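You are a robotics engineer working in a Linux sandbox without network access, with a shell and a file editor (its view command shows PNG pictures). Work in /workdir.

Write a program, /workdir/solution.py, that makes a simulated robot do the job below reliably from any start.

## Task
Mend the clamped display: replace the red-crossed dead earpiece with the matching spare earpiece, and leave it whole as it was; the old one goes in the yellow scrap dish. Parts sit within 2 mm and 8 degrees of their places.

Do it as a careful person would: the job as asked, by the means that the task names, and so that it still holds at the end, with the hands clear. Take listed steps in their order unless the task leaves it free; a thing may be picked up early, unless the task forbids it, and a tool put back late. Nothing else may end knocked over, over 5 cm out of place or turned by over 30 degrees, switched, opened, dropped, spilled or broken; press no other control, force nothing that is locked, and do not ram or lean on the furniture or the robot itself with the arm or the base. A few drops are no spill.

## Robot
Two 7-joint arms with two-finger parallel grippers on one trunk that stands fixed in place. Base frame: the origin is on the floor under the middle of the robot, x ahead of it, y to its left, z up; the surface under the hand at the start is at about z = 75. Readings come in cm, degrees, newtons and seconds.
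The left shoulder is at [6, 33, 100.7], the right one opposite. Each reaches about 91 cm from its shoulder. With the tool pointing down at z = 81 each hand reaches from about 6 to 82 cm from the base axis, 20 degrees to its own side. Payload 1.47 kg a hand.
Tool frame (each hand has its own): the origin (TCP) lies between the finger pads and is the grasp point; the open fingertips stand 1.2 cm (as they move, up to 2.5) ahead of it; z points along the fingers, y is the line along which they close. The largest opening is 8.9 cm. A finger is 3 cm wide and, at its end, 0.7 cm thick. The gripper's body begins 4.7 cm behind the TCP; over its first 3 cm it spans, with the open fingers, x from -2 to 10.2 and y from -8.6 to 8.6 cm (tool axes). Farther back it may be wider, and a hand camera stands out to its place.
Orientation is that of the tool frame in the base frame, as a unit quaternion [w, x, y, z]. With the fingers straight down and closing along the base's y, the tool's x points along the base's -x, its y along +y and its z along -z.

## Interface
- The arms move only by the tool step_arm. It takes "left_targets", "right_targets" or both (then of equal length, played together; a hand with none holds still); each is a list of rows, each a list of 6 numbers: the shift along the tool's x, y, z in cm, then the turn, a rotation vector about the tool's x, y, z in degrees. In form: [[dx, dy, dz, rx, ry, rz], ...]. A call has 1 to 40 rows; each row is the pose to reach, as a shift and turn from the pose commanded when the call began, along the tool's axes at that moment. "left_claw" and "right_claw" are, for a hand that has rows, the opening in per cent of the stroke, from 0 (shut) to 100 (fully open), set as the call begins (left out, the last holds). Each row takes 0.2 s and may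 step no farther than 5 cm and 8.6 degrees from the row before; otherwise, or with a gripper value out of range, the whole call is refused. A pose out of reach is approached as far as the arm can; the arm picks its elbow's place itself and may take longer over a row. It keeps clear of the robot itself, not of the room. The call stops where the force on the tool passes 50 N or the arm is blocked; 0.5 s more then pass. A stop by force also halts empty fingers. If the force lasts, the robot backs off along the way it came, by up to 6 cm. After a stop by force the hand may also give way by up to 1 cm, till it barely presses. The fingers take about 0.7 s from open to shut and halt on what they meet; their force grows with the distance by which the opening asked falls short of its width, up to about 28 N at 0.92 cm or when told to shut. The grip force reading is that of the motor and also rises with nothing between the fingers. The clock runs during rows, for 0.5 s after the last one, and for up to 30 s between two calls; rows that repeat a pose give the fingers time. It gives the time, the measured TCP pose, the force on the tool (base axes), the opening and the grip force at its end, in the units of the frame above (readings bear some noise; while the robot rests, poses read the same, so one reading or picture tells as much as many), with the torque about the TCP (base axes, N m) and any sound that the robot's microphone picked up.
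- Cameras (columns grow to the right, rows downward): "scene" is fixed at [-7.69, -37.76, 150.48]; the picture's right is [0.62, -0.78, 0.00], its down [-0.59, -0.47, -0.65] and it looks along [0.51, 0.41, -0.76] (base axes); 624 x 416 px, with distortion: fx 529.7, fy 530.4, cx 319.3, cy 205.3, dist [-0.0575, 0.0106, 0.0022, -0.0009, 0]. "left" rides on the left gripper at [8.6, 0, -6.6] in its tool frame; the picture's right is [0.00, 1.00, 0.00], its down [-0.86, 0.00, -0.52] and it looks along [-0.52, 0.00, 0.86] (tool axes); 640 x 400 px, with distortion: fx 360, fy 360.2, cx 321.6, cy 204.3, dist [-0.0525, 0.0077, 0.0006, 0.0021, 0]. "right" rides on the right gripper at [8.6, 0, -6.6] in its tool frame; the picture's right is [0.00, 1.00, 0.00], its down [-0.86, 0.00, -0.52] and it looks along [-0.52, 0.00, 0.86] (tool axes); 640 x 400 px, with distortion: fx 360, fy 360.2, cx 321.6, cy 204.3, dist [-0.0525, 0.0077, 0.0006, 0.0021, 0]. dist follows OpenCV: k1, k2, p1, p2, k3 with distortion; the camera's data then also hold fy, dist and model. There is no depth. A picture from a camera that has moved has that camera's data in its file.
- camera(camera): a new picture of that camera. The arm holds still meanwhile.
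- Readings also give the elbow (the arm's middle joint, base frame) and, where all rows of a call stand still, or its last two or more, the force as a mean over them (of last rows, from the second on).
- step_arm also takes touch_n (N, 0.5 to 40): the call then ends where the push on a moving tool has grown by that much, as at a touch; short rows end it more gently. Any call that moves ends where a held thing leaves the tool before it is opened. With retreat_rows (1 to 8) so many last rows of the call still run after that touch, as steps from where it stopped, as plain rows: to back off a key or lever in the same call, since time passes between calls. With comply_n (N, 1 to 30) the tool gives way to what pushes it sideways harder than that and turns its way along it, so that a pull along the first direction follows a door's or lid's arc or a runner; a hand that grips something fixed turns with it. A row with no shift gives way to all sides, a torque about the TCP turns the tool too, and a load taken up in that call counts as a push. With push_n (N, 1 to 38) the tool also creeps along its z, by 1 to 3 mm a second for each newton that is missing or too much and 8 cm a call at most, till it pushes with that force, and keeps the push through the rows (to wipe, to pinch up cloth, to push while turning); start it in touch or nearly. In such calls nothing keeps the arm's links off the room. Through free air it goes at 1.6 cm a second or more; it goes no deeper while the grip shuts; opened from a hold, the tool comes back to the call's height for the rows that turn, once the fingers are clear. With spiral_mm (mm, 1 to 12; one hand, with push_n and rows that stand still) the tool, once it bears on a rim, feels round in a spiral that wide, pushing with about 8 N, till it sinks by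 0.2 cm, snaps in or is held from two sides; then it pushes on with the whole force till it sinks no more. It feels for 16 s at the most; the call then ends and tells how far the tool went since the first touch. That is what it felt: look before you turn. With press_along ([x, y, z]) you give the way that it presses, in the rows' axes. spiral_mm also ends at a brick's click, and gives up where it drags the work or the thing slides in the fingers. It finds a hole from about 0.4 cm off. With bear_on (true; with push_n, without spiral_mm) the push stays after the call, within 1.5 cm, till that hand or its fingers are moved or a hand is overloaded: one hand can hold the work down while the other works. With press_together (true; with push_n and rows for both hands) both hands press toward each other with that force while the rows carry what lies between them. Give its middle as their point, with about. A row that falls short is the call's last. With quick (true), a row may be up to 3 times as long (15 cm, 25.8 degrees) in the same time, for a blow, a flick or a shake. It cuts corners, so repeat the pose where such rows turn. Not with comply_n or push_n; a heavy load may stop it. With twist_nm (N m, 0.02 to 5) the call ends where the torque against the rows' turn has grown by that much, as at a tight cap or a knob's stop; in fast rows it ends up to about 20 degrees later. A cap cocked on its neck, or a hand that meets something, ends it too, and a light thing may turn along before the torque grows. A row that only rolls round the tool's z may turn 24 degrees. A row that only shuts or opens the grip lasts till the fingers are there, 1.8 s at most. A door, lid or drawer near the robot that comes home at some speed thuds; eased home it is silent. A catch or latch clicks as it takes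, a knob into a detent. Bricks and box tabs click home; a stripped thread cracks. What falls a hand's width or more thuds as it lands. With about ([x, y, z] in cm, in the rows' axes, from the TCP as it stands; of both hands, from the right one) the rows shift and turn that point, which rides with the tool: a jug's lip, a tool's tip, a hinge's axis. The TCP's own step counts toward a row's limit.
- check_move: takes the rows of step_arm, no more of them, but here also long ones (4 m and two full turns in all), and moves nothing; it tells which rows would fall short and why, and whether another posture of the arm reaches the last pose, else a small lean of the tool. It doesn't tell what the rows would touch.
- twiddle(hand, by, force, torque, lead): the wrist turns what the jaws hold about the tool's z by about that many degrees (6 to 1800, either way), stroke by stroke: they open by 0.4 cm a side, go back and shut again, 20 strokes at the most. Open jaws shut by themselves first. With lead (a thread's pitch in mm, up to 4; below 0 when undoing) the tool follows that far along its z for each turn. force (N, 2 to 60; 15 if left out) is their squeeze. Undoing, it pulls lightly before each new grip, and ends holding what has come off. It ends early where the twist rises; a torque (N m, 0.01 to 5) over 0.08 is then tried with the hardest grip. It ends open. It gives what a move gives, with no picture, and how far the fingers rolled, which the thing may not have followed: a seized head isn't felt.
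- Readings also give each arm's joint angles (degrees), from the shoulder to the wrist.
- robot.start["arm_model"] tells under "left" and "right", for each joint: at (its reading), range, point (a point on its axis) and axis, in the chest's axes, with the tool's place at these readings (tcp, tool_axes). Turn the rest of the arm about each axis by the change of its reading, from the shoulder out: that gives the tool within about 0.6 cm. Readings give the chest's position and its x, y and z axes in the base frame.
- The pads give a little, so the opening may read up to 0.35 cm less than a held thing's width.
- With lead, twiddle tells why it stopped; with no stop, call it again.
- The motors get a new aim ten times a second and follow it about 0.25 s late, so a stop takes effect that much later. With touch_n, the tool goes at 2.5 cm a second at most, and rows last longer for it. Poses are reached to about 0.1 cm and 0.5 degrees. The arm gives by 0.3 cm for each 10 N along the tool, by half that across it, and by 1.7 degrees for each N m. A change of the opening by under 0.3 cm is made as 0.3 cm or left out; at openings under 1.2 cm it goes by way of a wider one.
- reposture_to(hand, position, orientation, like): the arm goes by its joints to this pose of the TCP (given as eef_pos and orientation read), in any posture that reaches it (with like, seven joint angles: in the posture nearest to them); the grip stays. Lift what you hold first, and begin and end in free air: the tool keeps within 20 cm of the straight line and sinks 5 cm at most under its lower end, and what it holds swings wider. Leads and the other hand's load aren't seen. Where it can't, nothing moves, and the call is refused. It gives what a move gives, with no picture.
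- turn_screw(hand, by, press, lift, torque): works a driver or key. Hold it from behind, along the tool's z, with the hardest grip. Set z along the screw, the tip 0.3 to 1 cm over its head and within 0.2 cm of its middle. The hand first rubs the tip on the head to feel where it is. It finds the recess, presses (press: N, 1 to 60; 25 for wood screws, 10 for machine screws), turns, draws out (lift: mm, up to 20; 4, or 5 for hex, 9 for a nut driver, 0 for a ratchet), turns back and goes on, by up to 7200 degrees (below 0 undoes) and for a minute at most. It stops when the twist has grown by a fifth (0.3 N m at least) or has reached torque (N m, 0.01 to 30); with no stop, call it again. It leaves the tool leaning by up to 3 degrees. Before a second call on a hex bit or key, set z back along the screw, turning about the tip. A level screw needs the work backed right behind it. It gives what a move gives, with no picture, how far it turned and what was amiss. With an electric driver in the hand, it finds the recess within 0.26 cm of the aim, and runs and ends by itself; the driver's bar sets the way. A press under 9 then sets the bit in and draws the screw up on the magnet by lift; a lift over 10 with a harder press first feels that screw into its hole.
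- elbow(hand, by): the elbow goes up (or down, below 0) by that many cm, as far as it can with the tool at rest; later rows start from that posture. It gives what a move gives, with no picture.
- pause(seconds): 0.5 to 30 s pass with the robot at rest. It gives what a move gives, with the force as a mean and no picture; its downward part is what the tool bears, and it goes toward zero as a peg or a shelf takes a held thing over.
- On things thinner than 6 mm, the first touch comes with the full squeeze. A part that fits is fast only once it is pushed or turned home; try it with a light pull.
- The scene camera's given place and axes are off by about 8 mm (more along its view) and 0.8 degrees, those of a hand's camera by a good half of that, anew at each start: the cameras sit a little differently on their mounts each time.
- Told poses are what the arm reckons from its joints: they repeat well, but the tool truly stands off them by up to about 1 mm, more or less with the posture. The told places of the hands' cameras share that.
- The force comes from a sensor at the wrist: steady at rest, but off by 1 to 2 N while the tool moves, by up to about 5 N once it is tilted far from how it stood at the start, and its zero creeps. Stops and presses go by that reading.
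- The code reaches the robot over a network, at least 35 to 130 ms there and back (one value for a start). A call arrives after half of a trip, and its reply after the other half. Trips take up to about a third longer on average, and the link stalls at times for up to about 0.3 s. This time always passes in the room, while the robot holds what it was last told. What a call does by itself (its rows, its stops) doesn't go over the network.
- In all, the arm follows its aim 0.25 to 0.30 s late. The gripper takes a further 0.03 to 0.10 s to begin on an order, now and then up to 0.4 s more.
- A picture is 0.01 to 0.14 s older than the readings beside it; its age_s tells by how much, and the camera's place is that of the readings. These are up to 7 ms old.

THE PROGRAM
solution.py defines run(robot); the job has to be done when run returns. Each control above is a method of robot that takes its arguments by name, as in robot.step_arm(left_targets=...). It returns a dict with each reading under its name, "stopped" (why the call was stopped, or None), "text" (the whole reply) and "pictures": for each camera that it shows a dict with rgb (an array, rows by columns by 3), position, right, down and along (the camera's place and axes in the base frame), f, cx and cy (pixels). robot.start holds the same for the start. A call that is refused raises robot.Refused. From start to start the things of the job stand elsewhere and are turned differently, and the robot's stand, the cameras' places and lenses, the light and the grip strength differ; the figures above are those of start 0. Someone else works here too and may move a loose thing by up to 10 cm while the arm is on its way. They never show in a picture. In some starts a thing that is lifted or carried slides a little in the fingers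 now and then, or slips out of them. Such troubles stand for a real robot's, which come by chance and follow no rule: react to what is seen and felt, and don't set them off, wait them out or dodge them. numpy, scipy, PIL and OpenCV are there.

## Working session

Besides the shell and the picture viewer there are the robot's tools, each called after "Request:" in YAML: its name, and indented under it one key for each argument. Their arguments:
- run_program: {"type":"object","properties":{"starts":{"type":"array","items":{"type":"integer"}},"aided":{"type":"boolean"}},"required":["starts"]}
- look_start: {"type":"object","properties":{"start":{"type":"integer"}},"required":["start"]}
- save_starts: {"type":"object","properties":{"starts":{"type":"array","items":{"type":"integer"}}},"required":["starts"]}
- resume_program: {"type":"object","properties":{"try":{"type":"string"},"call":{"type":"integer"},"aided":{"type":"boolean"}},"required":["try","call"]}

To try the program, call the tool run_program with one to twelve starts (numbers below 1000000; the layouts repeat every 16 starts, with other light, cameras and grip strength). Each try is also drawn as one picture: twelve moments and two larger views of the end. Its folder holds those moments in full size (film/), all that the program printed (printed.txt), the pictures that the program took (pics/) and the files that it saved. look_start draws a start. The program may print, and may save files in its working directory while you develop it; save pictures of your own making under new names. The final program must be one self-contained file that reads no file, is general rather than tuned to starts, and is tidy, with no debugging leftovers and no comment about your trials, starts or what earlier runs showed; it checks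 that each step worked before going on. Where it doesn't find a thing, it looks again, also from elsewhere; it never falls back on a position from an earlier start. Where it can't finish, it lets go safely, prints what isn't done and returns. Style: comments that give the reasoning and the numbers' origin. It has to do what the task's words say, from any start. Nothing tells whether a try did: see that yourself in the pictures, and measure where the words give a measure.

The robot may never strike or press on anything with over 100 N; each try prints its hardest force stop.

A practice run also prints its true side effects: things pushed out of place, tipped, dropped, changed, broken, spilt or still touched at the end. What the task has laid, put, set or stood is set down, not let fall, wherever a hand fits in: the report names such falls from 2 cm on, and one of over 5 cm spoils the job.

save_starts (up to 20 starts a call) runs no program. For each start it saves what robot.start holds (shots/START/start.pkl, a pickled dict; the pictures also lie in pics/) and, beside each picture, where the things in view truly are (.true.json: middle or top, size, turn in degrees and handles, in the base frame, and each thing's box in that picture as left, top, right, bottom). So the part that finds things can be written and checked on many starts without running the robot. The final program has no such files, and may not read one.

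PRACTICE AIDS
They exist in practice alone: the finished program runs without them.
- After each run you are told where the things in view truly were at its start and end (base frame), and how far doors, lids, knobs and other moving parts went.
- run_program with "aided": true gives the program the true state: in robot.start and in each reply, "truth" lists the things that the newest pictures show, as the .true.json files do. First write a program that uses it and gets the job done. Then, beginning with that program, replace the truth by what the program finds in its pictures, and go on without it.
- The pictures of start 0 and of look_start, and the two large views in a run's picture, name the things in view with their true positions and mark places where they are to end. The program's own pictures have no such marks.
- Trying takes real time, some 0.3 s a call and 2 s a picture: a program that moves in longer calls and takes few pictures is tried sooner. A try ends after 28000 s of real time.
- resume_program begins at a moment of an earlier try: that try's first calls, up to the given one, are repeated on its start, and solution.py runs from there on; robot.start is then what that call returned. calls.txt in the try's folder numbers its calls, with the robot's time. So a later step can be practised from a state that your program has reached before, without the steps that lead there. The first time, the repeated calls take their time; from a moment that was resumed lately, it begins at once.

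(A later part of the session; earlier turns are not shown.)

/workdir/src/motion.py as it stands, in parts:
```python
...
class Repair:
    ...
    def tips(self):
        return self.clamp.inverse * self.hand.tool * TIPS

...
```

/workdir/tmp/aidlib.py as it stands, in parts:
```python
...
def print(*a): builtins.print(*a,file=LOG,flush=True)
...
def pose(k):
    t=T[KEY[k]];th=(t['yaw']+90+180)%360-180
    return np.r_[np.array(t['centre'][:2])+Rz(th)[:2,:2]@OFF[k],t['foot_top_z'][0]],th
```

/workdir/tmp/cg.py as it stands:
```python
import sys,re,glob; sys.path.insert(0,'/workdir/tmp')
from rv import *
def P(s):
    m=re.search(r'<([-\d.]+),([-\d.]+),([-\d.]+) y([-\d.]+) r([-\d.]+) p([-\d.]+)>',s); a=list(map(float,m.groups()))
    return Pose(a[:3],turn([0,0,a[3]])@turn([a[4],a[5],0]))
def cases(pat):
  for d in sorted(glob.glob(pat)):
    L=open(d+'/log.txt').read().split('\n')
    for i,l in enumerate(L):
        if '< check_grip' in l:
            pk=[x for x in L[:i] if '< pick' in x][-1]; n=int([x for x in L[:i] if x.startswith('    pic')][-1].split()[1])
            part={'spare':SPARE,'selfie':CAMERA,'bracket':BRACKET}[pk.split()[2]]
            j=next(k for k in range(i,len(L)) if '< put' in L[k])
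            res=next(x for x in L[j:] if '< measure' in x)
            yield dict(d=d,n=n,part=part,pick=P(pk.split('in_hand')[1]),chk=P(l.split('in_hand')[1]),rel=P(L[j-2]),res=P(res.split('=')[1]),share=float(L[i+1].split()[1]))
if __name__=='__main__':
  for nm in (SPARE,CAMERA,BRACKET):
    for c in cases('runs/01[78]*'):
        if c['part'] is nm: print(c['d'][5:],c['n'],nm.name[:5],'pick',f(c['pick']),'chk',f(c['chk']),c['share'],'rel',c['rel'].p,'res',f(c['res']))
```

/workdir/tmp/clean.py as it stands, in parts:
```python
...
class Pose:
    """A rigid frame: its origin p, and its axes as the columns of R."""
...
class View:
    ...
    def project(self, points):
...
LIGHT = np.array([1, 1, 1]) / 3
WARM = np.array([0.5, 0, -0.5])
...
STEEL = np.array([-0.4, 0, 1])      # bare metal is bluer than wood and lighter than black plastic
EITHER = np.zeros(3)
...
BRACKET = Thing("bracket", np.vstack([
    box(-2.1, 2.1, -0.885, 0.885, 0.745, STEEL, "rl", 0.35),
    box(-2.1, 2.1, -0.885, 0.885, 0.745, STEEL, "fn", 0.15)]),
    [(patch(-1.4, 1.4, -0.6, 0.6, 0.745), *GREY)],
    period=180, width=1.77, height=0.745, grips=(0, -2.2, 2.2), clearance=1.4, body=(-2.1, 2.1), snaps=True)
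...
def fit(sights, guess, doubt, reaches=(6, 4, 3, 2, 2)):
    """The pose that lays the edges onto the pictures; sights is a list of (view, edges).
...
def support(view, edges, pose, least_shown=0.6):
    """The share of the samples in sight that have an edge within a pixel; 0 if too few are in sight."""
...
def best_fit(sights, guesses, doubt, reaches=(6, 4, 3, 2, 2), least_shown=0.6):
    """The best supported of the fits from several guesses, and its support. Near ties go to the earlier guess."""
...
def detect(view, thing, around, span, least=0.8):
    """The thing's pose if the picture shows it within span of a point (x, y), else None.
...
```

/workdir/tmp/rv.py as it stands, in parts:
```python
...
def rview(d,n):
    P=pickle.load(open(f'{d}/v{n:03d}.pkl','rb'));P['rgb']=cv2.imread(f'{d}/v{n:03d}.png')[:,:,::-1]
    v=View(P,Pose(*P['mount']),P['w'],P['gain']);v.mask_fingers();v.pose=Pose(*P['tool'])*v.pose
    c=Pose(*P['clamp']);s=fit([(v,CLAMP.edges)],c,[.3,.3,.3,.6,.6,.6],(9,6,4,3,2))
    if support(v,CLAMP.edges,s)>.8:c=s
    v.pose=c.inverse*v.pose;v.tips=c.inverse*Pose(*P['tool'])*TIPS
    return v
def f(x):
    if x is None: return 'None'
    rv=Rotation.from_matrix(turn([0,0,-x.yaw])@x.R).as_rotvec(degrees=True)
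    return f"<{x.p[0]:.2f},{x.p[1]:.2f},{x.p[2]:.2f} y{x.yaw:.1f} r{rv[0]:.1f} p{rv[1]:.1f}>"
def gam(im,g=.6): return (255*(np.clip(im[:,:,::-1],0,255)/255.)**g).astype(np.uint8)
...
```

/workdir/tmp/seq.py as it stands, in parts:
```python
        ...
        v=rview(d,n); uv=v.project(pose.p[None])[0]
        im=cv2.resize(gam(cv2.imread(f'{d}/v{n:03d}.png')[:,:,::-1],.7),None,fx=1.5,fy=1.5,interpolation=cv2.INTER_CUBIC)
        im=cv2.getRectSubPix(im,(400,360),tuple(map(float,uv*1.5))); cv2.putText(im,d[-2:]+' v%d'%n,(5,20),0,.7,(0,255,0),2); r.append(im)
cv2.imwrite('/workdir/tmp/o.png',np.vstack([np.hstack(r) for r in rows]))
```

Request:
run_program:
  starts: [44,45,46,47,48,49,50,51]

```text
start 44: the program ran to its end; ended at 604 s after 490 calls; force stops 0; side effects: none; picture: runs/027_start44/film.png
truly, at the start (base frame, cm): matching spare earpiece middle [38.5, -5.0, 76.2], turned -95.0 degrees; earpiece bracket middle [48.2, -3.0, 77.1], turned -90.0 degrees; red-crossed dead earpiece middle [49.4, -4.0, 76.9], turned -90.0 degrees; yellow scrap dish top [36.3, -25.5, 75.4], turned -92.0 degrees; broad spare earpiece middle [38.8, 0.7, 76.2], turned -95.0 degrees; yellow scrap dish middle [36.3, -25.5, 75.8], turned -92.0 degrees; glue brush middle [57.0, 8.8, 75.4], turned -90.0 degrees; test button middle [59.5, 17.5, 77.3], slid to -0.0 (shut 0.0, open 0.2); narrow spare earpiece middle [38.2, -10.1, 76.2], turned -95.0 degrees; curing button middle [62.0, -29.0, 81.3], slid to -0.0 (shut 0.0, open 0.2); logic board middle [58.5, -1.0, 75.1], turned -86.0 degrees; cleaner lid middle [68.3, -8.5, 86.7], turned to -0.0 degrees (shut 0.0, open 105.0); red spares mat middle [38.2, -6.8, 75.5], turned -95.0 degrees;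 charging pad middle [64.5, 8.2, 75.5], turned -90.0 degrees; speaker tester middle [62.5, 20.5, 76.3], turned -90.0 degrees; glue pot lid middle [58.8, -15.3, 76.6], turned -90.0 degrees
truly, at the end (base frame, cm): matching spare earpiece middle [49.4, -4.0, 76.9], turned -90.0 degrees; selfie camera middle [47.4, -3.0, 77.0], turned -90.0 degrees; earpiece bracket middle [48.4, 1.4, 75.7], turned -167.0 degrees; red-crossed dead earpiece middle [36.4, -25.5, 75.6], turned -92.0 degrees; yellow scrap dish top [36.3, -25.5, 75.4], turned -92.0 degrees; test button middle [59.5, 17.5, 77.3], slid to -0.0 (shut 0.0, open 0.2); speaker tester middle [62.5, 20.5, 76.3], turned -90.0 degrees; glue brush middle [57.0, 8.8, 75.4], turned -90.0 degrees; heat dial middle [60.3, 31.4, 77.9], turned to 0.0 degrees (shut 0.0, open 180.0); charging pad middle [64.5, 8.2, 75.5], turned -90.0 degrees; logic board middle [58.5, -1.0, 75.1], turned -86.0 degrees; slim earpiece speaker middle [76.3, 13.9, 75.6], turned -80.0 degrees; heating plate middle [68.5, 38.0, 78.4], turned -90.0 degrees; green parts dish middle [76.2, 23.0, 75.9], turned -90.0 degrees; red parts dish middle [76.2, 13.8, 75.9], turned -90.0 degrees; broad spare earpiece middle [38.8, 0.7, 76.2], turned -95.0 degrees
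truly, parts that move: test button slides from 0 (shut) to 2 (open) mm: -0 at the start, -0 to -0 on the way, -0 at the end; curing button slides from 0 (shut) to 2 (open) mm: -0 at the start, -0 to -0 on the way, -0 at the end; cleaner lid turns from 0 (shut) to 105 (open) degrees: -0 at the start, -0 to -0 on the way, -0 at the end; cleaner start button slides from 0 (shut) to 2 (open) mm: -0 at the start, -0 to -0 on the way, -0 at the end; heat dial turns from 0 (shut) to 180 (open) degrees: 0 at the start, 0 to 0 on the way, 0 at the end; curing drawer slides from 0 (shut) to 150 (open) mm: 0 at the start, 0 to 0 on the way, 0 at the end; heating plate switch turns from -9 (shut) to 9 (open) degrees: -9 at the start, -9 to -9 on the way, -9 at the end; fume extractor switch turns from -9 (shut) to 9 (open) degrees: -9 at the start, -9 to -9 on the way, -9 at the end
drop bra 0.3,4.7; drop sel 1.3,-5.9; drop spa -1.6,-0.6; drop sel -1.2,-5.0; Stopped: the bracket doesn't go home. Not done: press the bracket back on.

start 45: the program ran to its end; ended at 445 s after 279 calls; force stops 0; side effects: none; picture: runs/027_start45/film.png
truly, at the start (base frame, cm): matching spare earpiece middle [33.2, -6.9, 76.2], turned -91.0 degrees; earpiece bracket middle [43.2, -8.0, 77.1], turned -90.0 degrees; red-crossed dead earpiece middle [44.4, -9.0, 76.9], turned -90.0 degrees; yellow scrap dish top [36.8, -32.2, 75.4], turned -76.0 degrees; curing button middle [57.0, -34.0, 81.3], slid to -0.0 (shut 0.0, open 0.2); yellow scrap dish middle [36.8, -32.2, 75.8], turned -76.0 degrees; glue pot lid middle [53.8, -20.3, 76.6], turned -90.0 degrees; ultraviolet glue pot middle [53.8, -20.3, 75.9], turned -90.0 degrees; cleaner start button middle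 [57.6, -18.5, 78.3], slid to -0.0 (shut 0.0, open 0.2); curing drawer middle [60.4, -30.5, 76.5], slid to 0.0 (shut 0.0, open 15.0); cleaner lid middle [63.3, -13.5, 86.7], turned to -0.0 degrees (shut 0.0, open 105.0); curing box middle [63.5, -30.5, 78.1], turned -90.0 degrees; broad spare earpiece middle [33.1, -1.2, 76.2], turned -91.0 degrees; logic board middle [53.5, -13.5, 75.1], turned -95.0 degrees; narrow spare earpiece middle [33.2, -11.9, 76.2], turned -91.0 degrees; ultrasonic cleaner middle [63.5, -13.5, 80.7], turned -90.0 degrees
truly, at the end (base frame, cm): matching spare earpiece middle [44.4, -9.0, 76.9], turned -90.0 degrees; selfie camera middle [42.4, -8.0, 77.0], turned -90.0 degrees; earpiece bracket middle [44.0, 0.1, 75.4], turned 149.0 degrees; red-crossed dead earpiece middle [36.8, -32.2, 75.6], turned -75.0 degrees; yellow scrap dish top [36.8, -32.2, 75.4], turned -76.0 degrees; glue brush middle [52.0, 3.8, 75.4], turned -90.0 degrees; broad spare earpiece middle [33.1, -1.2, 76.2], turned -91.0 degrees; logic board middle [53.5, -6.0, 75.1], turned -86.0 degrees; red spares mat middle [33.0, -8.7, 75.5], turned -91.0 degrees; test button middle [54.5, 12.5, 77.3], slid to -0.0 (shut 0.0, open 0.2); narrow spare earpiece middle [33.2, -11.9, 76.2], turned -91.0 degrees; charging pad middle [59.5, 3.2, 75.5], turned -90.0 degrees; logic board middle [53.5, -13.5, 75.1], turned -95.0 degrees; cleaner lid middle [63.3, -13.5, 86.7], turned to -0.0 degrees (shut 0.0, open 105.0); speaker tester middle [57.5, 15.5, 76.3], turned -90.0 degrees; cleaner start button middle [57.6, -18.5, 78.3], slid to -0.0 (shut 0.0, open 0.2)
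truly, parts that move: curing button slides from 0 (shut) to 2 (open) mm: -0 at the start, -0 to -0 on the way, -0 at the end; cleaner start button slides from 0 (shut) to 2 (open) mm: -0 at the start, -0 to -0 on the way, -0 at the end; curing drawer slides from 0 (shut) to 150 (open) mm: 0 at the start, 0 to 0 on the way, 0 at the end; cleaner lid turns from 0 (shut) to 105 (open) degrees: -0 at the start, -0 to -0 on the way, -0 at the end; test button slides from 0 (shut) to 2 (open) mm: -0 at the start, -0 to -0 on the way, -0 at the end; heat dial turns from 0 (shut) to 180 (open) degrees: 0 at the start, 0 to 0 on the way, 0 at the end
drop bra 0.0,-0.0; drop spa -0.8,0.5; drop bra 0.2,3.4; Stopped: the bracket can't be measured. Not done: press the bracket back on.

start 46: the program ran to its end; ended at 597 s after 491 calls; force stops 0; side effects: none; picture: runs/027_start46/film.png
truly, at the start (base frame, cm): matching spare earpiece middle [37.2, -2.0, 76.2], turned -93.0 degrees; earpiece bracket middle [48.2, -3.0, 77.1], turned -90.0 degrees; red-crossed dead earpiece middle [49.4, -4.0, 76.9], turned -90.0 degrees; yellow scrap dish top [41.1, -31.0, 75.4], turned -97.0 degrees; yellow scrap dish middle [41.1, -31.0, 75.8], turned -97.0 degrees; broad spare earpiece middle [37.4, 3.7, 76.2], turned -93.0 degrees; curing button middle [62.0, -29.0, 81.3], slid to -0.0 (shut 0.0, open 0.2); test button middle [59.5, 17.5, 77.3], slid to -0.0 (shut 0.0, open 0.2); narrow spare earpiece middle [37.0, -7.1, 76.2], turned -93.0 degrees; glue brush middle [57.0, 8.8, 75.4], turned -90.0 degrees; glue pot lid middle [58.8, -15.3, 76.6], turned -90.0 degrees; ultraviolet glue pot middle [58.8, -15.3, 75.9], turned -90.0 degrees; red spares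 mat middle [37.0, -3.8, 75.5], turned -93.0 degrees; speaker tester middle [62.5, 20.5, 76.3], turned -90.0 degrees; cleaner start button middle [62.6, -13.5, 78.3], slid to -0.0 (shut 0.0, open 0.2); cleaner lid middle [68.3, -8.5, 86.7], turned to -0.0 degrees (shut 0.0, open 105.0)
truly, at the end (base frame, cm): matching spare earpiece middle [49.5, -4.0, 76.9], turned -90.0 degrees; selfie camera middle [47.4, -3.0, 77.0], turned -90.0 degrees; earpiece bracket middle [48.4, -1.8, 77.3], turned -179.0 degrees; red-crossed dead earpiece middle [41.1, -30.9, 75.6], turned -97.0 degrees; yellow scrap dish top [41.1, -31.0, 75.4], turned -97.0 degrees; test button middle [59.5, 17.5, 77.3], slid to -0.0 (shut 0.0, open 0.2); speaker tester middle [62.5, 20.5, 76.3], turned -90.0 degrees; glue brush middle [57.0, 8.8, 75.4], turned -90.0 degrees; heat dial middle [60.3, 31.4, 77.9], turned to 0.0 degrees (shut 0.0, open 180.0); charging pad middle [64.5, 8.2, 75.5], turned -90.0 degrees; slim earpiece speaker middle [76.3, 13.9, 75.6], turned -80.0 degrees; green parts dish middle [76.2, 23.0, 75.9], turned -90.0 degrees; red parts dish middle [76.2, 13.8, 75.9], turned -90.0 degrees; logic board middle [58.5, -1.0, 75.1], turned -86.0 degrees; heating plate middle [68.5, 38.0, 78.4], turned -90.0 degrees; broad spare earpiece middle [37.4, 3.7, 76.2], turned -93.0 degrees
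truly, parts that move: curing button slides from 0 (shut) to 2 (open) mm: -0 at the start, -0 to -0 on the way, -0 at the end; test button slides from 0 (shut) to 2 (open) mm: -0 at the start, -0 to -0 on the way, -0 at the end; cleaner start button slides from 0 (shut) to 2 (open) mm: -0 at the start, -0 to -0 on the way, -0 at the end; cleaner lid turns from 0 (shut) to 105 (open) degrees: -0 at the start, -0 to -0 on the way, -0 at the end; curing drawer slides from 0 (shut) to 150 (open) mm: 0 at the start, 0 to 0 on the way, 0 at the end; heat dial turns from 0 (shut) to 180 (open) degrees: 0 at the start, 0 to 0 on the way, 0 at the end; heating plate switch turns from -9 (shut) to 9 (open) degrees: -9 at the start, -9 to -9 on the way, -9 at the end; fume extractor switch turns from -9 (shut) to 9 (open) degrees: -9 at the start, -9 to -9 on the way, -9 at the end
drop sel 0.3,-5.5; drop spa -11.1,1.9; drop sel -2.5,-4.1; drop bra 0.2,2.0; Stopped: the bracket doesn't go home. Not done: press the bracket back on.

start 47: the program ran to its end; ended at 234 s after 116 calls; force stops 0; side effects: none; picture: runs/027_start47/film.png
truly, at the start (base frame, cm): matching spare earpiece middle [37.0, -4.9, 76.2], turned -88.0 degrees; earpiece bracket middle [48.2, -3.0, 77.1], turned -90.0 degrees; red-crossed dead earpiece middle [49.4, -4.0, 76.9], turned -90.0 degrees; yellow scrap dish top [39.1, -28.8, 75.4], turned -97.0 degrees; yellow scrap dish middle [39.1, -28.8, 75.8], turned -97.0 degrees; curing button middle [62.0, -29.0, 81.3], slid to -0.0 (shut 0.0, open 0.2); broad spare earpiece middle [36.6, 0.8, 76.2], turned -88.0 degrees; narrow spare earpiece middle [37.2, -10.0, 76.2], turned -88.0 degrees; glue pot lid middle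 [58.8, -15.3, 76.6], turned -90.0 degrees; red spares mat middle [36.9, -6.7, 75.5], turned -88.0 degrees; ultraviolet glue pot middle [58.8, -15.3, 75.9], turned -90.0 degrees; cleaner start button middle [62.6, -13.5, 78.3], slid to -0.0 (shut 0.0, open 0.2); cleaner lid middle [68.3, -8.5, 86.7], turned to -0.0 degrees (shut 0.0, open 105.0); curing drawer middle [65.4, -25.5, 76.5], slid to 0.0 (shut 0.0, open 15.0); glue brush middle [57.0, 8.8, 75.4], turned -90.0 degrees; curing box middle [68.5, -25.5, 78.1], turned -90.0 degrees
truly, at the end (base frame, cm): matching spare earpiece middle [39.7, -2.5, 76.9], turned -63.0 degrees; selfie camera middle [49.3, -8.2, 77.0], turned -90.0 degrees; earpiece bracket middle [48.7, 4.0, 75.4], turned 180.0 degrees; red-crossed dead earpiece middle [39.2, -28.7, 75.6], turned -97.0 degrees; yellow scrap dish top [39.1, -28.8, 75.4], turned -97.0 degrees; glue pot lid middle [58.8, -15.3, 76.6], turned -90.0 degrees; narrow spare earpiece middle [37.2, -10.0, 76.2], turned -88.0 degrees; ultraviolet glue pot middle [58.8, -15.3, 75.9], turned -90.0 degrees; yellow scrap dish middle [39.1, -28.8, 75.8], turned -97.0 degrees; cleaner start button middle [62.6, -13.5, 78.3], slid to -0.0 (shut 0.0, open 0.2); curing button middle [62.0, -29.0, 81.3], slid to -0.0 (shut 0.0, open 0.2); red spares mat middle [36.9, -6.7, 75.5], turned -88.0 degrees; logic board middle [58.5, -8.5, 75.1], turned -95.0 degrees; cleaner lid middle [68.3, -8.5, 86.7], turned to -0.0 degrees (shut 0.0, open 105.0); curing drawer middle [65.4, -25.5, 76.5], slid to 0.0 (shut 0.0, open 15.0); broad spare earpiece middle [36.6, 0.8, 76.2], turned -88.0 degrees
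truly, parts that move: curing button slides from 0 (shut) to 2 (open) mm: -0 at the start, -0 to -0 on the way, -0 at the end; cleaner start button slides from 0 (shut) to 2 (open) mm: -0 at the start, -0 to -0 on the way, -0 at the end; cleaner lid turns from 0 (shut) to 105 (open) degrees: -0 at the start, -0 to -0 on the way, -0 at the end; curing drawer slides from 0 (shut) to 150 (open) mm: 0 at the start, 0 to 0 on the way, 0 at the end; test button slides from 0 (shut) to 2 (open) mm: -0 at the start, -0 to -0 on the way, -0 at the end; heat dial turns from 0 (shut) to 180 (open) degrees: 0 at the start, 0 to 0 on the way, 0 at the end; heating plate switch turns from -9 (shut) to 9 (open) degrees: -9 at the start, -9 to -9 on the way, -9 at the end
drop sel -0.7,-5.1; drop spa -9.1,-0.9; Stopped: the spare earpiece is nowhere to be seen. Not done: put in the spare earpiece; press the selfie camera back in; press the bracket back on.

start 48: the program ran to its end; ended at 412 s after 286 calls; force stops 0; side effects: none; picture: runs/027_start48/film.png
truly, at the start (base frame, cm): matching spare earpiece middle [33.3, -7.1, 76.2], turned -100.0 degrees; earpiece bracket middle [43.2, -8.0, 77.1], turned -90.0 degrees; red-crossed dead earpiece middle [44.4, -9.0, 76.9], turned -90.0 degrees; yellow scrap dish top [36.3, -26.7, 75.4], turned -69.0 degrees; cleaner lid middle [63.3, -13.5, 86.7], turned to -0.0 degrees (shut 0.0, open 105.0); glue brush middle [52.0, 3.8, 75.4], turned -90.0 degrees; test button middle [54.5, 12.5, 77.3], slid to -0.0 (shut 0.0, open 0.2); charging pad middle [59.5, 3.2, 75.5], turned -90.0 degrees; logic board middle [53.5, -6.0, 75.1], turned -86.0 degrees; ultrasonic cleaner middle [63.5, -13.5, 80.7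], turned -90.0 degrees; blue bottle cap middle [81.0, -6.5, 91.3], turned -90.0 degrees; speaker tester middle [57.5, 15.5, 76.3], turned -90.0 degrees; curing button middle [57.0, -34.0, 81.3], slid to -0.0 (shut 0.0, open 0.2); logic board middle [53.5, -13.5, 75.1], turned -95.0 degrees; cleaner start button middle [57.6, -18.5, 78.3], slid to -0.0 (shut 0.0, open 0.2); broad spare earpiece middle [34.1, -1.5, 76.2], turned -100.0 degrees
truly, at the end (base frame, cm): matching spare earpiece middle [44.4, -9.0, 76.9], turned -90.0 degrees; earpiece bracket middle [43.2, -8.0, 77.1], turned -89.0 degrees; red-crossed dead earpiece middle [36.5, -26.6, 75.6], turned -69.0 degrees; yellow scrap dish top [36.4, -26.6, 75.4], turned -69.0 degrees; broad spare earpiece middle [34.1, -1.5, 76.2], turned -100.0 degrees; narrow spare earpiece middle [32.5, -12.1, 76.2], turned -100.0 degrees; red spares mat middle [32.8, -8.8, 75.5], turned -100.0 degrees; logic board middle [53.5, -6.0, 75.1], turned -86.0 degrees; logic board middle [53.5, -13.5, 75.1], turned -95.0 degrees; cleaner lid middle [63.3, -13.5, 86.7], turned to -0.0 degrees (shut 0.0, open 105.0); glue pot lid middle [53.8, -20.3, 76.6], turned -90.0 degrees; glue brush middle [52.0, 3.8, 75.4], turned -90.0 degrees; cleaner start button middle [57.6, -18.5, 78.3], slid to -0.0 (shut 0.0, open 0.2); ultraviolet glue pot middle [53.8, -20.3, 75.9], turned -90.0 degrees; ultrasonic cleaner middle [63.5, -13.5, 80.7], turned -90.0 degrees; charging pad middle [59.5, 3.2, 75.5], turned -90.0 degrees
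truly, parts that move: cleaner lid turns from 0 (shut) to 105 (open) degrees: -0 at the start, -0 to -0 on the way, -0 at the end; test button slides from 0 (shut) to 2 (open) mm: -0 at the start, -0 to -0 on the way, -0 at the end; curing button slides from 0 (shut) to 2 (open) mm: -0 at the start, -0 to -0 on the way, -0 at the end; cleaner start button slides from 0 (shut) to 2 (open) mm: -0 at the start, -0 to -0 on the way, -0 at the end; heat dial turns from 0 (shut) to 180 (open) degrees: 0 at the start, 0 to 0 on the way, 0 at the end; curing drawer slides from 0 (shut) to 150 (open) mm: 0 at the start, 0 to 0 on the way, 0 at the end
drop sel 0.2,-5.5; drop dea -0.6,-4.0; drop spa 0.2,0.1; drop sel -1.6,-4.8; drop bra -0.0,0.0; The earpiece is replaced.

start 49: the program ran to its end; ended at 370 s after 280 calls; force stops 0; side effects: none; picture: runs/027_start49/film.png
truly, at the start (base frame, cm): matching spare earpiece middle [31.9, -1.2, 76.2], turned -85.0 degrees; earpiece bracket middle [43.2, -3.0, 77.1], turned -90.0 degrees; red-crossed dead earpiece middle [44.4, -4.0, 76.9], turned -90.0 degrees; yellow scrap dish top [34.1, -29.4, 75.4], turned -79.0 degrees; broad spare earpiece middle [31.2, 4.4, 76.2], turned -85.0 degrees; curing button middle [57.0, -29.0, 81.3], slid to -0.0 (shut 0.0, open 0.2); yellow scrap dish middle [34.1, -29.4, 75.8], turned -79.0 degrees; red spares mat middle [31.9, -3.1, 75.5], turned -85.0 degrees; narrow spare earpiece middle [32.4, -6.3, 76.2], turned -85.0 degrees; glue brush middle [52.0, 8.8, 75.4], turned -90.0 degrees; test button middle [54.5, 17.5, 77.3], slid to -0.0 (shut 0.0, open 0.2); cleaner lid middle [63.3, -8.5, 86.7], turned to -0.0 degrees (shut 0.0, open 105.0); logic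 board middle [53.5, -1.0, 75.1], turned -86.0 degrees; glue pot lid middle [53.8, -15.3, 76.6], turned -90.0 degrees; charging pad middle [59.5, 8.2, 75.5], turned -90.0 degrees; ultraviolet glue pot middle [53.8, -15.3, 75.9], turned -90.0 degrees
truly, at the end (base frame, cm): matching spare earpiece middle [44.5, -4.0, 76.9], turned -90.0 degrees; earpiece bracket middle [43.2, -3.0, 77.1], turned -90.0 degrees; red-crossed dead earpiece middle [34.1, -29.4, 75.6], turned -79.0 degrees; yellow scrap dish top [34.1, -29.4, 75.4], turned -79.0 degrees; narrow spare earpiece middle [32.4, -6.3, 76.2], turned -85.0 degrees; logic board middle [53.5, -1.0, 75.1], turned -86.0 degrees; red spares mat middle [32.0, -3.0, 75.5], turned -85.0 degrees; logic board middle [53.5, -8.5, 75.1], turned -95.0 degrees; cleaner lid middle [63.3, -8.5, 86.7], turned to -0.0 degrees (shut 0.0, open 105.0); broad spare earpiece middle [31.3, 4.4, 76.2], turned -85.0 degrees; glue pot lid middle [53.8, -15.3, 76.6], turned -90.0 degrees; cleaner start button middle [57.6, -13.5, 78.3], slid to -0.0 (shut 0.0, open 0.2); glue brush middle [52.0, 8.8, 75.4], turned -90.0 degrees; ultraviolet glue pot middle [53.8, -15.3, 75.9], turned -90.0 degrees; ultrasonic cleaner middle [63.5, -8.5, 80.7], turned -90.0 degrees; charging pad middle [59.5, 8.2, 75.5], turned -90.0 degrees
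truly, parts that move: curing button slides from 0 (shut) to 2 (open) mm: -0 at the start, -0 to -0 on the way, -0 at the end; test button slides from 0 (shut) to 2 (open) mm: -0 at the start, -0 to -0 on the way, -0 at the end; cleaner lid turns from 0 (shut) to 105 (open) degrees: -0 at the start, -0 to -0 on the way, -0 at the end; heat dial turns from 0 (shut) to 180 (open) degrees: 0 at the start, 0 to 0 on the way, 0 at the end; heating plate switch turns from -9 (shut) to 9 (open) degrees: -9 at the start, -9 to -9 on the way, -9 at the end; cleaner start button slides from 0 (shut) to 2 (open) mm: -0 at the start, -0 to -0 on the way, -0 at the end; curing drawer slides from 0 (shut) to 150 (open) mm: 0 at the start, 0 to 0 on the way, 0 at the end
drop bra 0.0,0.0; drop sel -2.4,-1.3; drop spa -8.9,2.9; drop sel 1.5,-5.9; drop bra 0.4,6.1; The earpiece is replaced.

start 50: the program ran to its end; ended at 567 s after 451 calls; force stops 0; side effects: none; picture: runs/027_start50/film.png
truly, at the start (base frame, cm): matching spare earpiece middle [43.3, -15.5, 76.2], turned -86.0 degrees; selfie camera middle [52.4, -13.0, 77.0], turned -90.0 degrees; earpiece bracket middle [53.2, -13.0, 77.1], turned -90.0 degrees; red-crossed dead earpiece middle [54.4, -14.0, 76.9], turned -90.0 degrees; yellow scrap dish top [49.2, -41.2, 75.4], turned -112.0 degrees; yellow scrap dish middle [49.2, -41.2, 75.8], turned -112.0 degrees; curing button middle [67.0, -39.0, 81.3], slid to -0.0 (shut 0.0, open 0.2); broad spare earpiece middle [42.7, -9.9, 76.2], turned -86.0 degrees; narrow spare earpiece middle [43.7, -20.6, 76.2], turned -86.0 degrees; yellow microfibre cloth middle [69.8, -51.2, 75.1], its own corners [[61.6, -43.3, 75.1], [61.9, -59.0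, 75.1], [77.6, -59.0, 75.1], [77.3, -43.2, 75.1]], 100% lying open; new screen middle [33.7, -70.7, 75.1], turned 180.0 degrees; curing drawer middle [70.4, -35.5, 76.5], slid to 0.0 (shut 0.0, open 15.0); glue pot lid middle [63.8, -25.3, 76.6], turned -90.0 degrees; red spares mat middle [43.3, -17.3, 75.5], turned -86.0 degrees; ultraviolet glue pot middle [63.8, -25.3, 75.9], turned -90.0 degrees; curing box middle [73.5, -35.5, 78.1], turned -90.0 degrees
truly, at the end (base frame, cm): matching spare earpiece middle [54.4, -14.0, 76.9], turned -90.0 degrees; selfie camera middle [52.4, -13.0, 77.0], turned -90.0 degrees; earpiece bracket middle [53.9, -8.7, 75.7], turned 173.0 degrees; red-crossed dead earpiece middle [49.2, -41.2, 75.6], turned -112.0 degrees; yellow scrap dish top [49.2, -41.2, 75.4], turned -112.0 degrees; test button middle [64.5, 7.5, 77.3], slid to -0.0 (shut 0.0, open 0.2); glue brush middle [62.0, -1.2, 75.4], turned -90.0 degrees; speaker tester middle [67.5, 10.5, 76.3], turned -90.0 degrees; charging pad middle [69.5, -1.8, 75.5], turned -90.0 degrees; logic board middle [63.5, -11.0, 75.1], turned -86.0 degrees; heat dial middle [65.3, 21.4, 77.9], turned to 0.0 degrees (shut 0.0, open 180.0); slim earpiece speaker middle [81.3, 3.9, 75.6], turned -80.0 degrees; red parts dish middle [81.2, 3.8, 75.9], turned -90.0 degrees; broad spare earpiece middle [42.7, -9.9, 76.2], turned -86.0 degrees; green parts dish middle [81.2, 13.0, 75.9], turned -90.0 degrees; logic board middle [63.5, -18.5, 75.1], turned -95.0 degrees
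truly, parts that move: curing button slides from 0 (shut) to 2 (open) mm: -0 at the start, -0 to -0 on the way, -0 at the end; curing drawer slides from 0 (shut) to 150 (open) mm: 0 at the start, 0 to 0 on the way, 0 at the end; cleaner start button slides from 0 (shut) to 2 (open) mm: -0 at the start, -0 to -0 on the way, -0 at the end; cleaner lid turns from 0 (shut) to 105 (open) degrees: -0 at the start, -0 to -0 on the way, -0 at the end; test button slides from 0 (shut) to 2 (open) mm: -0 at the start, -0 to -0 on the way, -0 at the end; heat dial turns from 0 (shut) to 180 (open) degrees: 0 at the start, 0 to 0 on the way, 0 at the end
drop bra 0.2,3.5; drop sel -0.2,-5.3; Stopped: the bracket doesn't go home. Not done: press the bracket back on.

start 51: the program ran to its end; ended at 368 s after 258 calls; force stops 0; side effects: none; picture: runs/027_start51/film.png
truly, at the start (base frame, cm): matching spare earpiece middle [32.8, -0.3, 76.2], turned -92.0 degrees; earpiece bracket middle [43.2, -3.0, 77.1], turned -90.0 degrees; red-crossed dead earpiece middle [44.4, -4.0, 76.9], turned -90.0 degrees; yellow scrap dish top [44.3, -25.4, 75.4], turned -81.0 degrees; glue brush middle [52.0, 8.8, 75.4], turned -90.0 degrees; test button middle [54.5, 17.5, 77.3], slid to -0.0 (shut 0.0, open 0.2); broad spare earpiece middle [32.9, 5.4, 76.2], turned -92.0 degrees; cleaner lid middle [63.3, -8.5, 86.7], turned to -0.0 degrees (shut 0.0, open 105.0); logic board middle [53.5, -1.0, 75.1], turned -86.0 degrees; charging pad middle [59.5, 8.2, 75.5], turned -90.0 degrees; speaker tester middle [57.5, 20.5, 76.3], turned -90.0 degrees; red spares mat middle [32.6, -2.1, 75.5], turned -92.0 degrees; narrow spare earpiece middle [32.7, -5.4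, 76.2], turned -92.0 degrees; logic board middle [53.5, -8.5, 75.1], turned -95.0 degrees; ultrasonic cleaner middle [63.5, -8.5, 80.7], turned -90.0 degrees; curing button middle [57.0, -29.0, 81.3], slid to -0.0 (shut 0.0, open 0.2)
truly, at the end (base frame, cm): matching spare earpiece middle [44.4, -4.0, 76.9], turned -90.0 degrees; selfie camera middle [42.4, -3.0, 77.0], turned -90.0 degrees; earpiece bracket middle [43.1, 1.0, 76.1], turned -168.0 degrees; red-crossed dead earpiece middle [44.2, -25.5, 75.6], turned -82.0 degrees; yellow scrap dish top [44.3, -25.4, 75.4], turned -81.0 degrees; test button middle [54.5, 17.5, 77.3], slid to -0.0 (shut 0.0, open 0.2); speaker tester middle [57.5, 20.5, 76.3], turned -90.0 degrees; heat dial middle [55.3, 31.4, 77.9], turned to 0.0 degrees (shut 0.0, open 180.0); glue brush middle [52.0, 8.8, 75.4], turned -90.0 degrees; charging pad middle [59.5, 8.2, 75.5], turned -90.0 degrees; green parts dish middle [71.2, 23.0, 75.9], turned -90.0 degrees; slim earpiece speaker middle [71.3, 13.9, 75.6], turned -80.0 degrees; heating plate middle [63.5, 38.0, 78.4], turned -90.0 degrees; red parts dish middle [71.2, 13.8, 75.9], turned -90.0 degrees; logic board middle [53.5, -1.0, 75.1], turned -86.0 degrees; fume extractor switch middle [78.3, 25.3, 76.8], turned to -9.0 degrees (shut -9.0, open 9.0)
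truly, parts that move: test button slides from 0 (shut) to 2 (open) mm: -0 at the start, -0 to -0 on the way, -0 at the end; cleaner lid turns from 0 (shut) to 105 (open) degrees: -0 at the start, -0 to -0 on the way, -0 at the end; curing button slides from 0 (shut) to 2 (open) mm: -0 at the start, -0 to -0 on the way, -0 at the end; heat dial turns from 0 (shut) to 180 (open) degrees: 0 at the start, 0 to 0 on the way, 0 at the end; cleaner start button slides from 0 (shut) to 2 (open) mm: -0 at the start, -0 to -0 on the way, -0 at the end; curing drawer slides from 0 (shut) to 150 (open) mm: 0 at the start, 0 to 0 on the way, 0 at the end; heating plate switch turns from -9 (shut) to 9 (open) degrees: -9 at the start, -9 to -9 on the way, -9 at the end; fume extractor switch turns from -9 (shut) to 9 (open) degrees: -9 at the start, -9 to -9 on the way, -9 at the end
drop bra 0.1,1.5; drop spa -7.0,3.5; drop sel 1.2,-5.9; Stopped: the bracket can't be measured. Not done: press the bracket back on.
```

```bash
cd /workdir && cat > tmp/last2.py <<'E'
"the last close picture of each failed run, about the true end place of the named part"
import sys,re,glob; sys.path.insert(0,'/workdir/tmp')
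from cg import *
ims=[]
for d,xy in eval(sys.argv[1]):
    d='runs/'+d; N=len(glob.glob(d+'/v*.pkl'))
    for n in range(N,0,-1):
        v=rview(d,n); uv=v.project(np.array([[*xy,-.5]]))[0]
        if v.opening>5 and v.pose.p[2]<15 and 100<uv[0]<540 and 60<uv[1]<300: break
    im=cv2.resize(gam(cv2.imread(f'{d}/v{n:03d}.png')[:,:,::-1],.7),None,fx=1.3,fy=1.3,interpolation=cv2.INTER_CUBIC)
    im=cv2.getRectSubPix(im,(340,300),tuple(map(float,uv*1.3))); cv2.putText(im,d[-2:]+' v%d'%n,(5,20),0,.7,(0,255,0),2); ims.append(im)
while len(ims)%3: ims.append(0*ims[0])
cv2.imwrite('/workdir/tmp/o.png',np.vstack([np.hstack(ims[i:i+3]) for i in range(0,len(ims),3)]))
E
python3 tmp/last2.py "[('027_start44',(.2,4.4)),('027_start45',(.8,8.1)),('027_start46',(.2,1.2)),('027_start47',(-9,.5)),('027_start50',(.7,4.3)),('027_start51',(0,4))]"; for s in 44 45 46 50 51; do echo == $s; tac runs/027_start$s/log.txt | grep -m3 -E "< (measure|find) bracket" | cut -c1-90; done
```

```text
== 44
  < measure bracket = <11.18,25.79,0.25 y-89.6 r7.0 p0.5>
  < find bracket = view <11.13,25.79,0.27 y-89.6 r6.0 p0.8>
  < measure bracket = <11.37,24.71,0.02 y-89.2 r6.8 p0.5>
== 45
  < find bracket = view <0.70,8.01,-1.77 y-122.2 r2.8 p-8.9>
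  < find bracket = view <0.66,7.98,-1.84 y-121.8 r1.5 p-9.9>
  < find bracket = view <0.87,7.98,-2.17 y-122.0 r3.6 p-5.3>
== 46
  < measure bracket = <11.73,24.58,-0.09 y-86.6 r8.7 p4.0>
  < find bracket = view <10.93,24.76,0.56 y-89.0 r4.2 p1.1>
  < measure bracket = <11.05,24.79,0.50 y-88.3 r5.0 p2.1>
== 50
  < measure bracket = <11.10,25.44,0.89 y-90.6 r4.0 p-0.6>
  < find bracket = view <11.09,25.45,0.89 y-90.4 r3.6 p-0.3>
  < measure bracket = <11.30,24.76,0.41 y-87.5 r8.2 p4.1>
== 51
  < find bracket = view <10.97,24.70,0.27 y-89.2 r4.9 p0.5>
  < find bracket = view <10.93,24.70,0.30 y-88.8 r4.4 p0.8>
  < find bracket = view <10.97,24.68,0.29 y-89.2 r4.9 p0.6>
```

View /workdir/tmp/o.png

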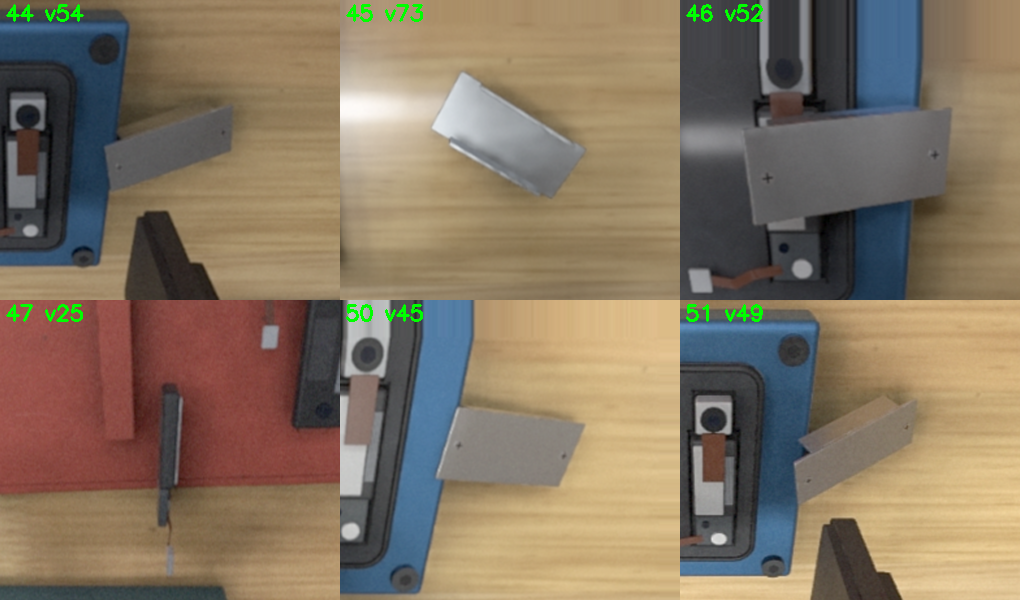

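```bash
cd /workdir && cat > tmp/sh.py <<'E'
import sys; sys.path.insert(0,'/workdir/tmp')
from cg import *
E2=BRACKET.edges.copy(); E2[:,6:]=0
ims=[]
for d in sorted(glob.glob('runs/020*')):
    N=len(glob.glob(d+'/v*.pkl')); row=[]; out=[]
    V=[(n,rview(d,n)) for n in range(9,N+1)]
    V=[(n,v) for n,v in V if v.pose.p[2]<15 and v.tips.p[1]<-5]
    ref=fit([(v,E2) for n,v in V],Pose((1.3,-10,.03)),[.5,.5,.1,2,2,5],(9,6,4,3,2,2))
    for n,v in V[:7]:
        out.append('(%.0f,%.0f,%.0f)%.2f/%.2f'%(*v.tips.p,support(v,BRACKET.edges,ref),support(v,E2,ref)))
        uv=v.project(ref.p[None]+[0,0,.7])[0]
        row.append(cv2.getRectSubPix(gam(cv2.imread(f'{d}/v{n:03d}.png')[:,:,::-1],.8),(190,200),tuple(map(float,uv))))
    print(d[-2:],f(ref),*out)
    while len(row)<7: row.append(0*row[0])
    ims.append(np.hstack(row))
cv2.imwrite('tmp/o.png',np.vstack(ims))
E
python3 tmp/sh.py
```

```text
33 <1.49,-10.12,-0.10 y2.8 r1.7 p-8.5> (7,-6,2)0.00/0.29 (1,-10,1)0.05/0.26
36 <0.92,-10.27,0.18 y-0.2 r-0.9 p-3.0> (7,-7,2)0.40/0.44 (1,-9,1)0.03/0.19
40 <1.46,-10.33,-0.01 y0.9 r0.9 p-1.7> (7,-7,2)0.23/0.46 (1,-9,1)0.00/0.22
43 <0.94,-9.45,0.11 y0.9 r3.5 p-3.3> (7,-6,2)0.75/0.75 (1,-9,1)0.29/0.52
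47 <1.42,-9.99,0.05 y-0.8 r-0.5 p-2.1> (7,-6,2)0.08/0.23 (1,-9,1)0.00/0.32
```

View /workdir/tmp/o.png

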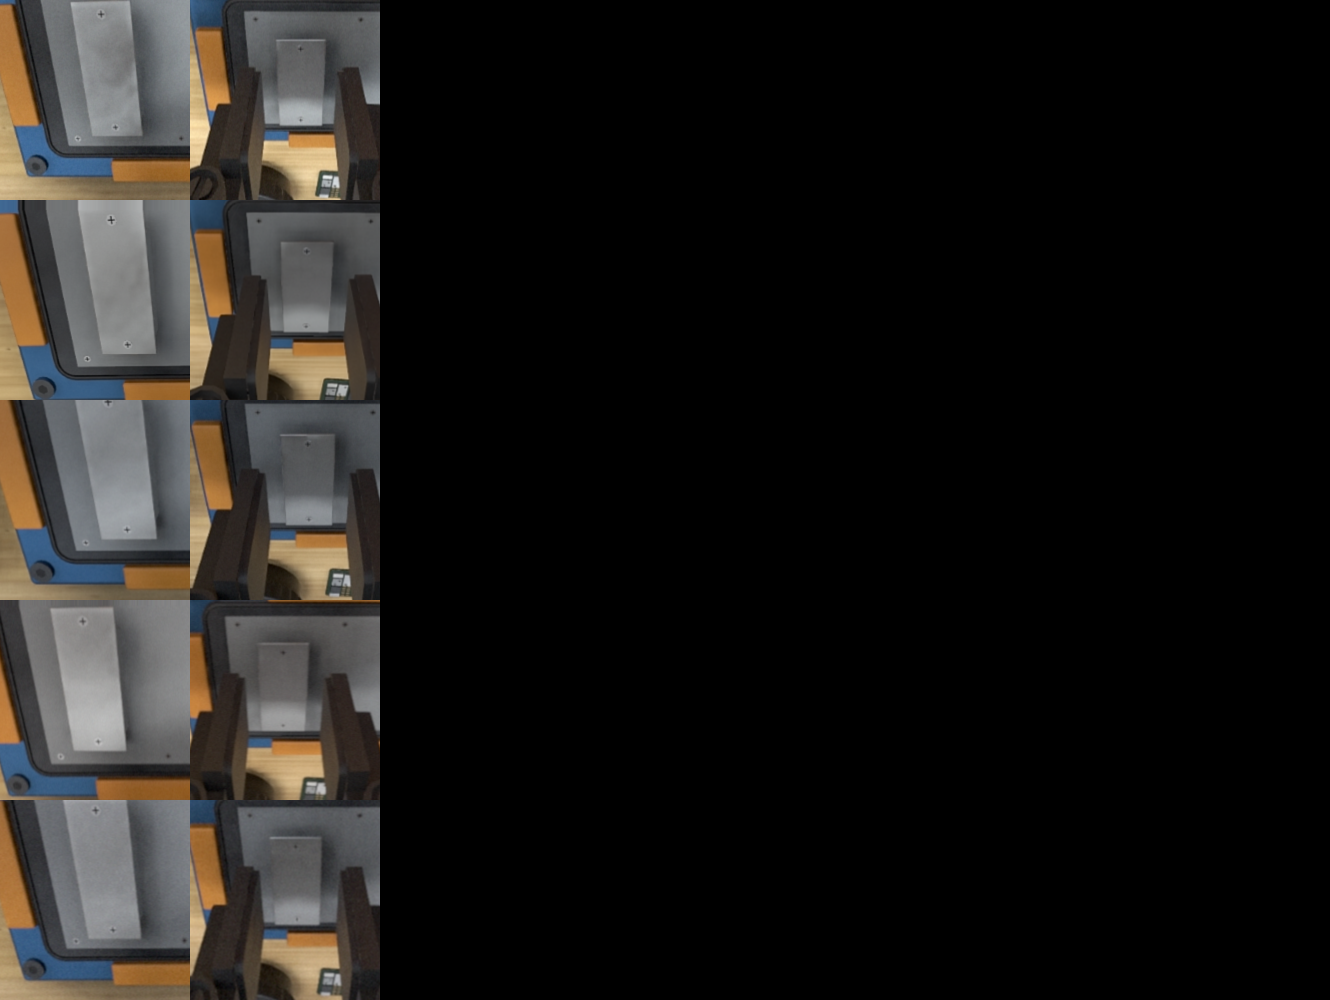

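```bash
cd /workdir && cat > tmp/sh.py <<'E'
import sys; sys.path.insert(0,'/workdir/tmp')
from cg import *
def M(c):
    E=BRACKET.edges.copy(); E[:,6:]=c; return replace(BRACKET,edges=E)
MS=dict(steel=M(STEEL),light=M(LIGHT),mix=M(LIGHT-.5*WARM),either=M(EITHER))
for d in sorted(glob.glob('runs/020*')):
    N=len(glob.glob(d+'/v*.pkl'))
    V=[(n,rview(d,n)) for n in range(7,N+1)]
    V=[(n,v) for n,v in V if v.pose.p[2]<15]
    S=[(n,v) for n,v in V if v.tips.p[1]<-5]
    p=detect(S[0][1],MS['light'],(.5,-9.5),3)
    ref=fit([(v,MS['light'].edges) for n,v in S],p,[.5,.5,.3,2,2,5],(9,6,4,3,2,2))
    print(d[-2:],f(ref))
    for n,v in V:
        r=ref if v.tips.p[1]<-3 or n>S[0][0] else Pose()
        print('   v%d (%.0f,%.0f,%.0f)'%(n,*v.tips.p),*['%s %.2f'%(k,best_fit([(v,m.edges)],[r],[.1,.1,.05,1,1,1],(2,2),.4)[1]) for k,m in MS.items()])
E
python3 tmp/sh.py
```

```text
33 <0.71,-9.42,0.14 y1.4 r3.6 p-5.4>
   v7 (5,-10,2) steel 0.77 light 0.83 mix 0.81 either 0.85
   v8 (5,-7,2) steel 0.96 light 0.96 mix 0.96 either 0.96
   v9 (7,-6,2) steel 0.75 light 0.75 mix 0.75 either 0.75
   v10 (1,-10,1) steel 0.79 light 0.81 mix 0.81 either 0.62
36 <0.67,-9.42,0.18 y1.3 r3.8 p-5.7>
   v7 (5,-10,2) steel 0.83 light 0.81 mix 0.81 either 0.81
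   v8 (5,-6,2) steel 0.96 light 0.96 mix 0.96 either 0.96
   v9 (7,-7,2) steel 0.60 light 0.63 mix 0.60 either 0.60
   v10 (1,-9,1) steel 0.81 light 0.81 mix 0.81 either 0.77
40 <0.67,-9.39,0.14 y1.5 r3.6 p-4.6>
   v7 (5,-9,2) steel 0.81 light 0.94 mix 0.92 either 0.96
   v8 (5,-6,2) steel 0.96 light 0.96 mix 0.96 either 0.96
   v9 (7,-7,2) steel 0.75 light 0.75 mix 0.75 either 0.75
   v10 (1,-9,1) steel 0.65 light 0.73 mix 0.75 either 0.56
43 <0.63,-9.43,0.22 y1.4 r3.5 p-7.7>
   v7 (5,-9,2) steel 0.79 light 0.83 mix 0.79 either 0.83
   v8 (5,-7,2) steel 0.94 light 0.96 mix 0.96 either 0.96
   v9 (7,-6,2) steel 0.69 light 0.66 mix 0.66 either 0.67
   v10 (1,-9,1) steel 0.73 light 0.75 mix 0.75 either 0.75
47 <0.71,-9.48,0.12 y1.0 r3.5 p-4.5>
   v7 (5,-10,2) steel 0.88 light 0.88 mix 0.85 either 0.92
   v8 (5,-6,2) steel 0.96 light 0.96 mix 0.96 either 0.96
   v9 (7,-6,2) steel 0.75 light 0.75 mix 0.75 either 0.75
   v10 (1,-9,1) steel 0.69 light 0.73 mix 0.73 either 0.62
```

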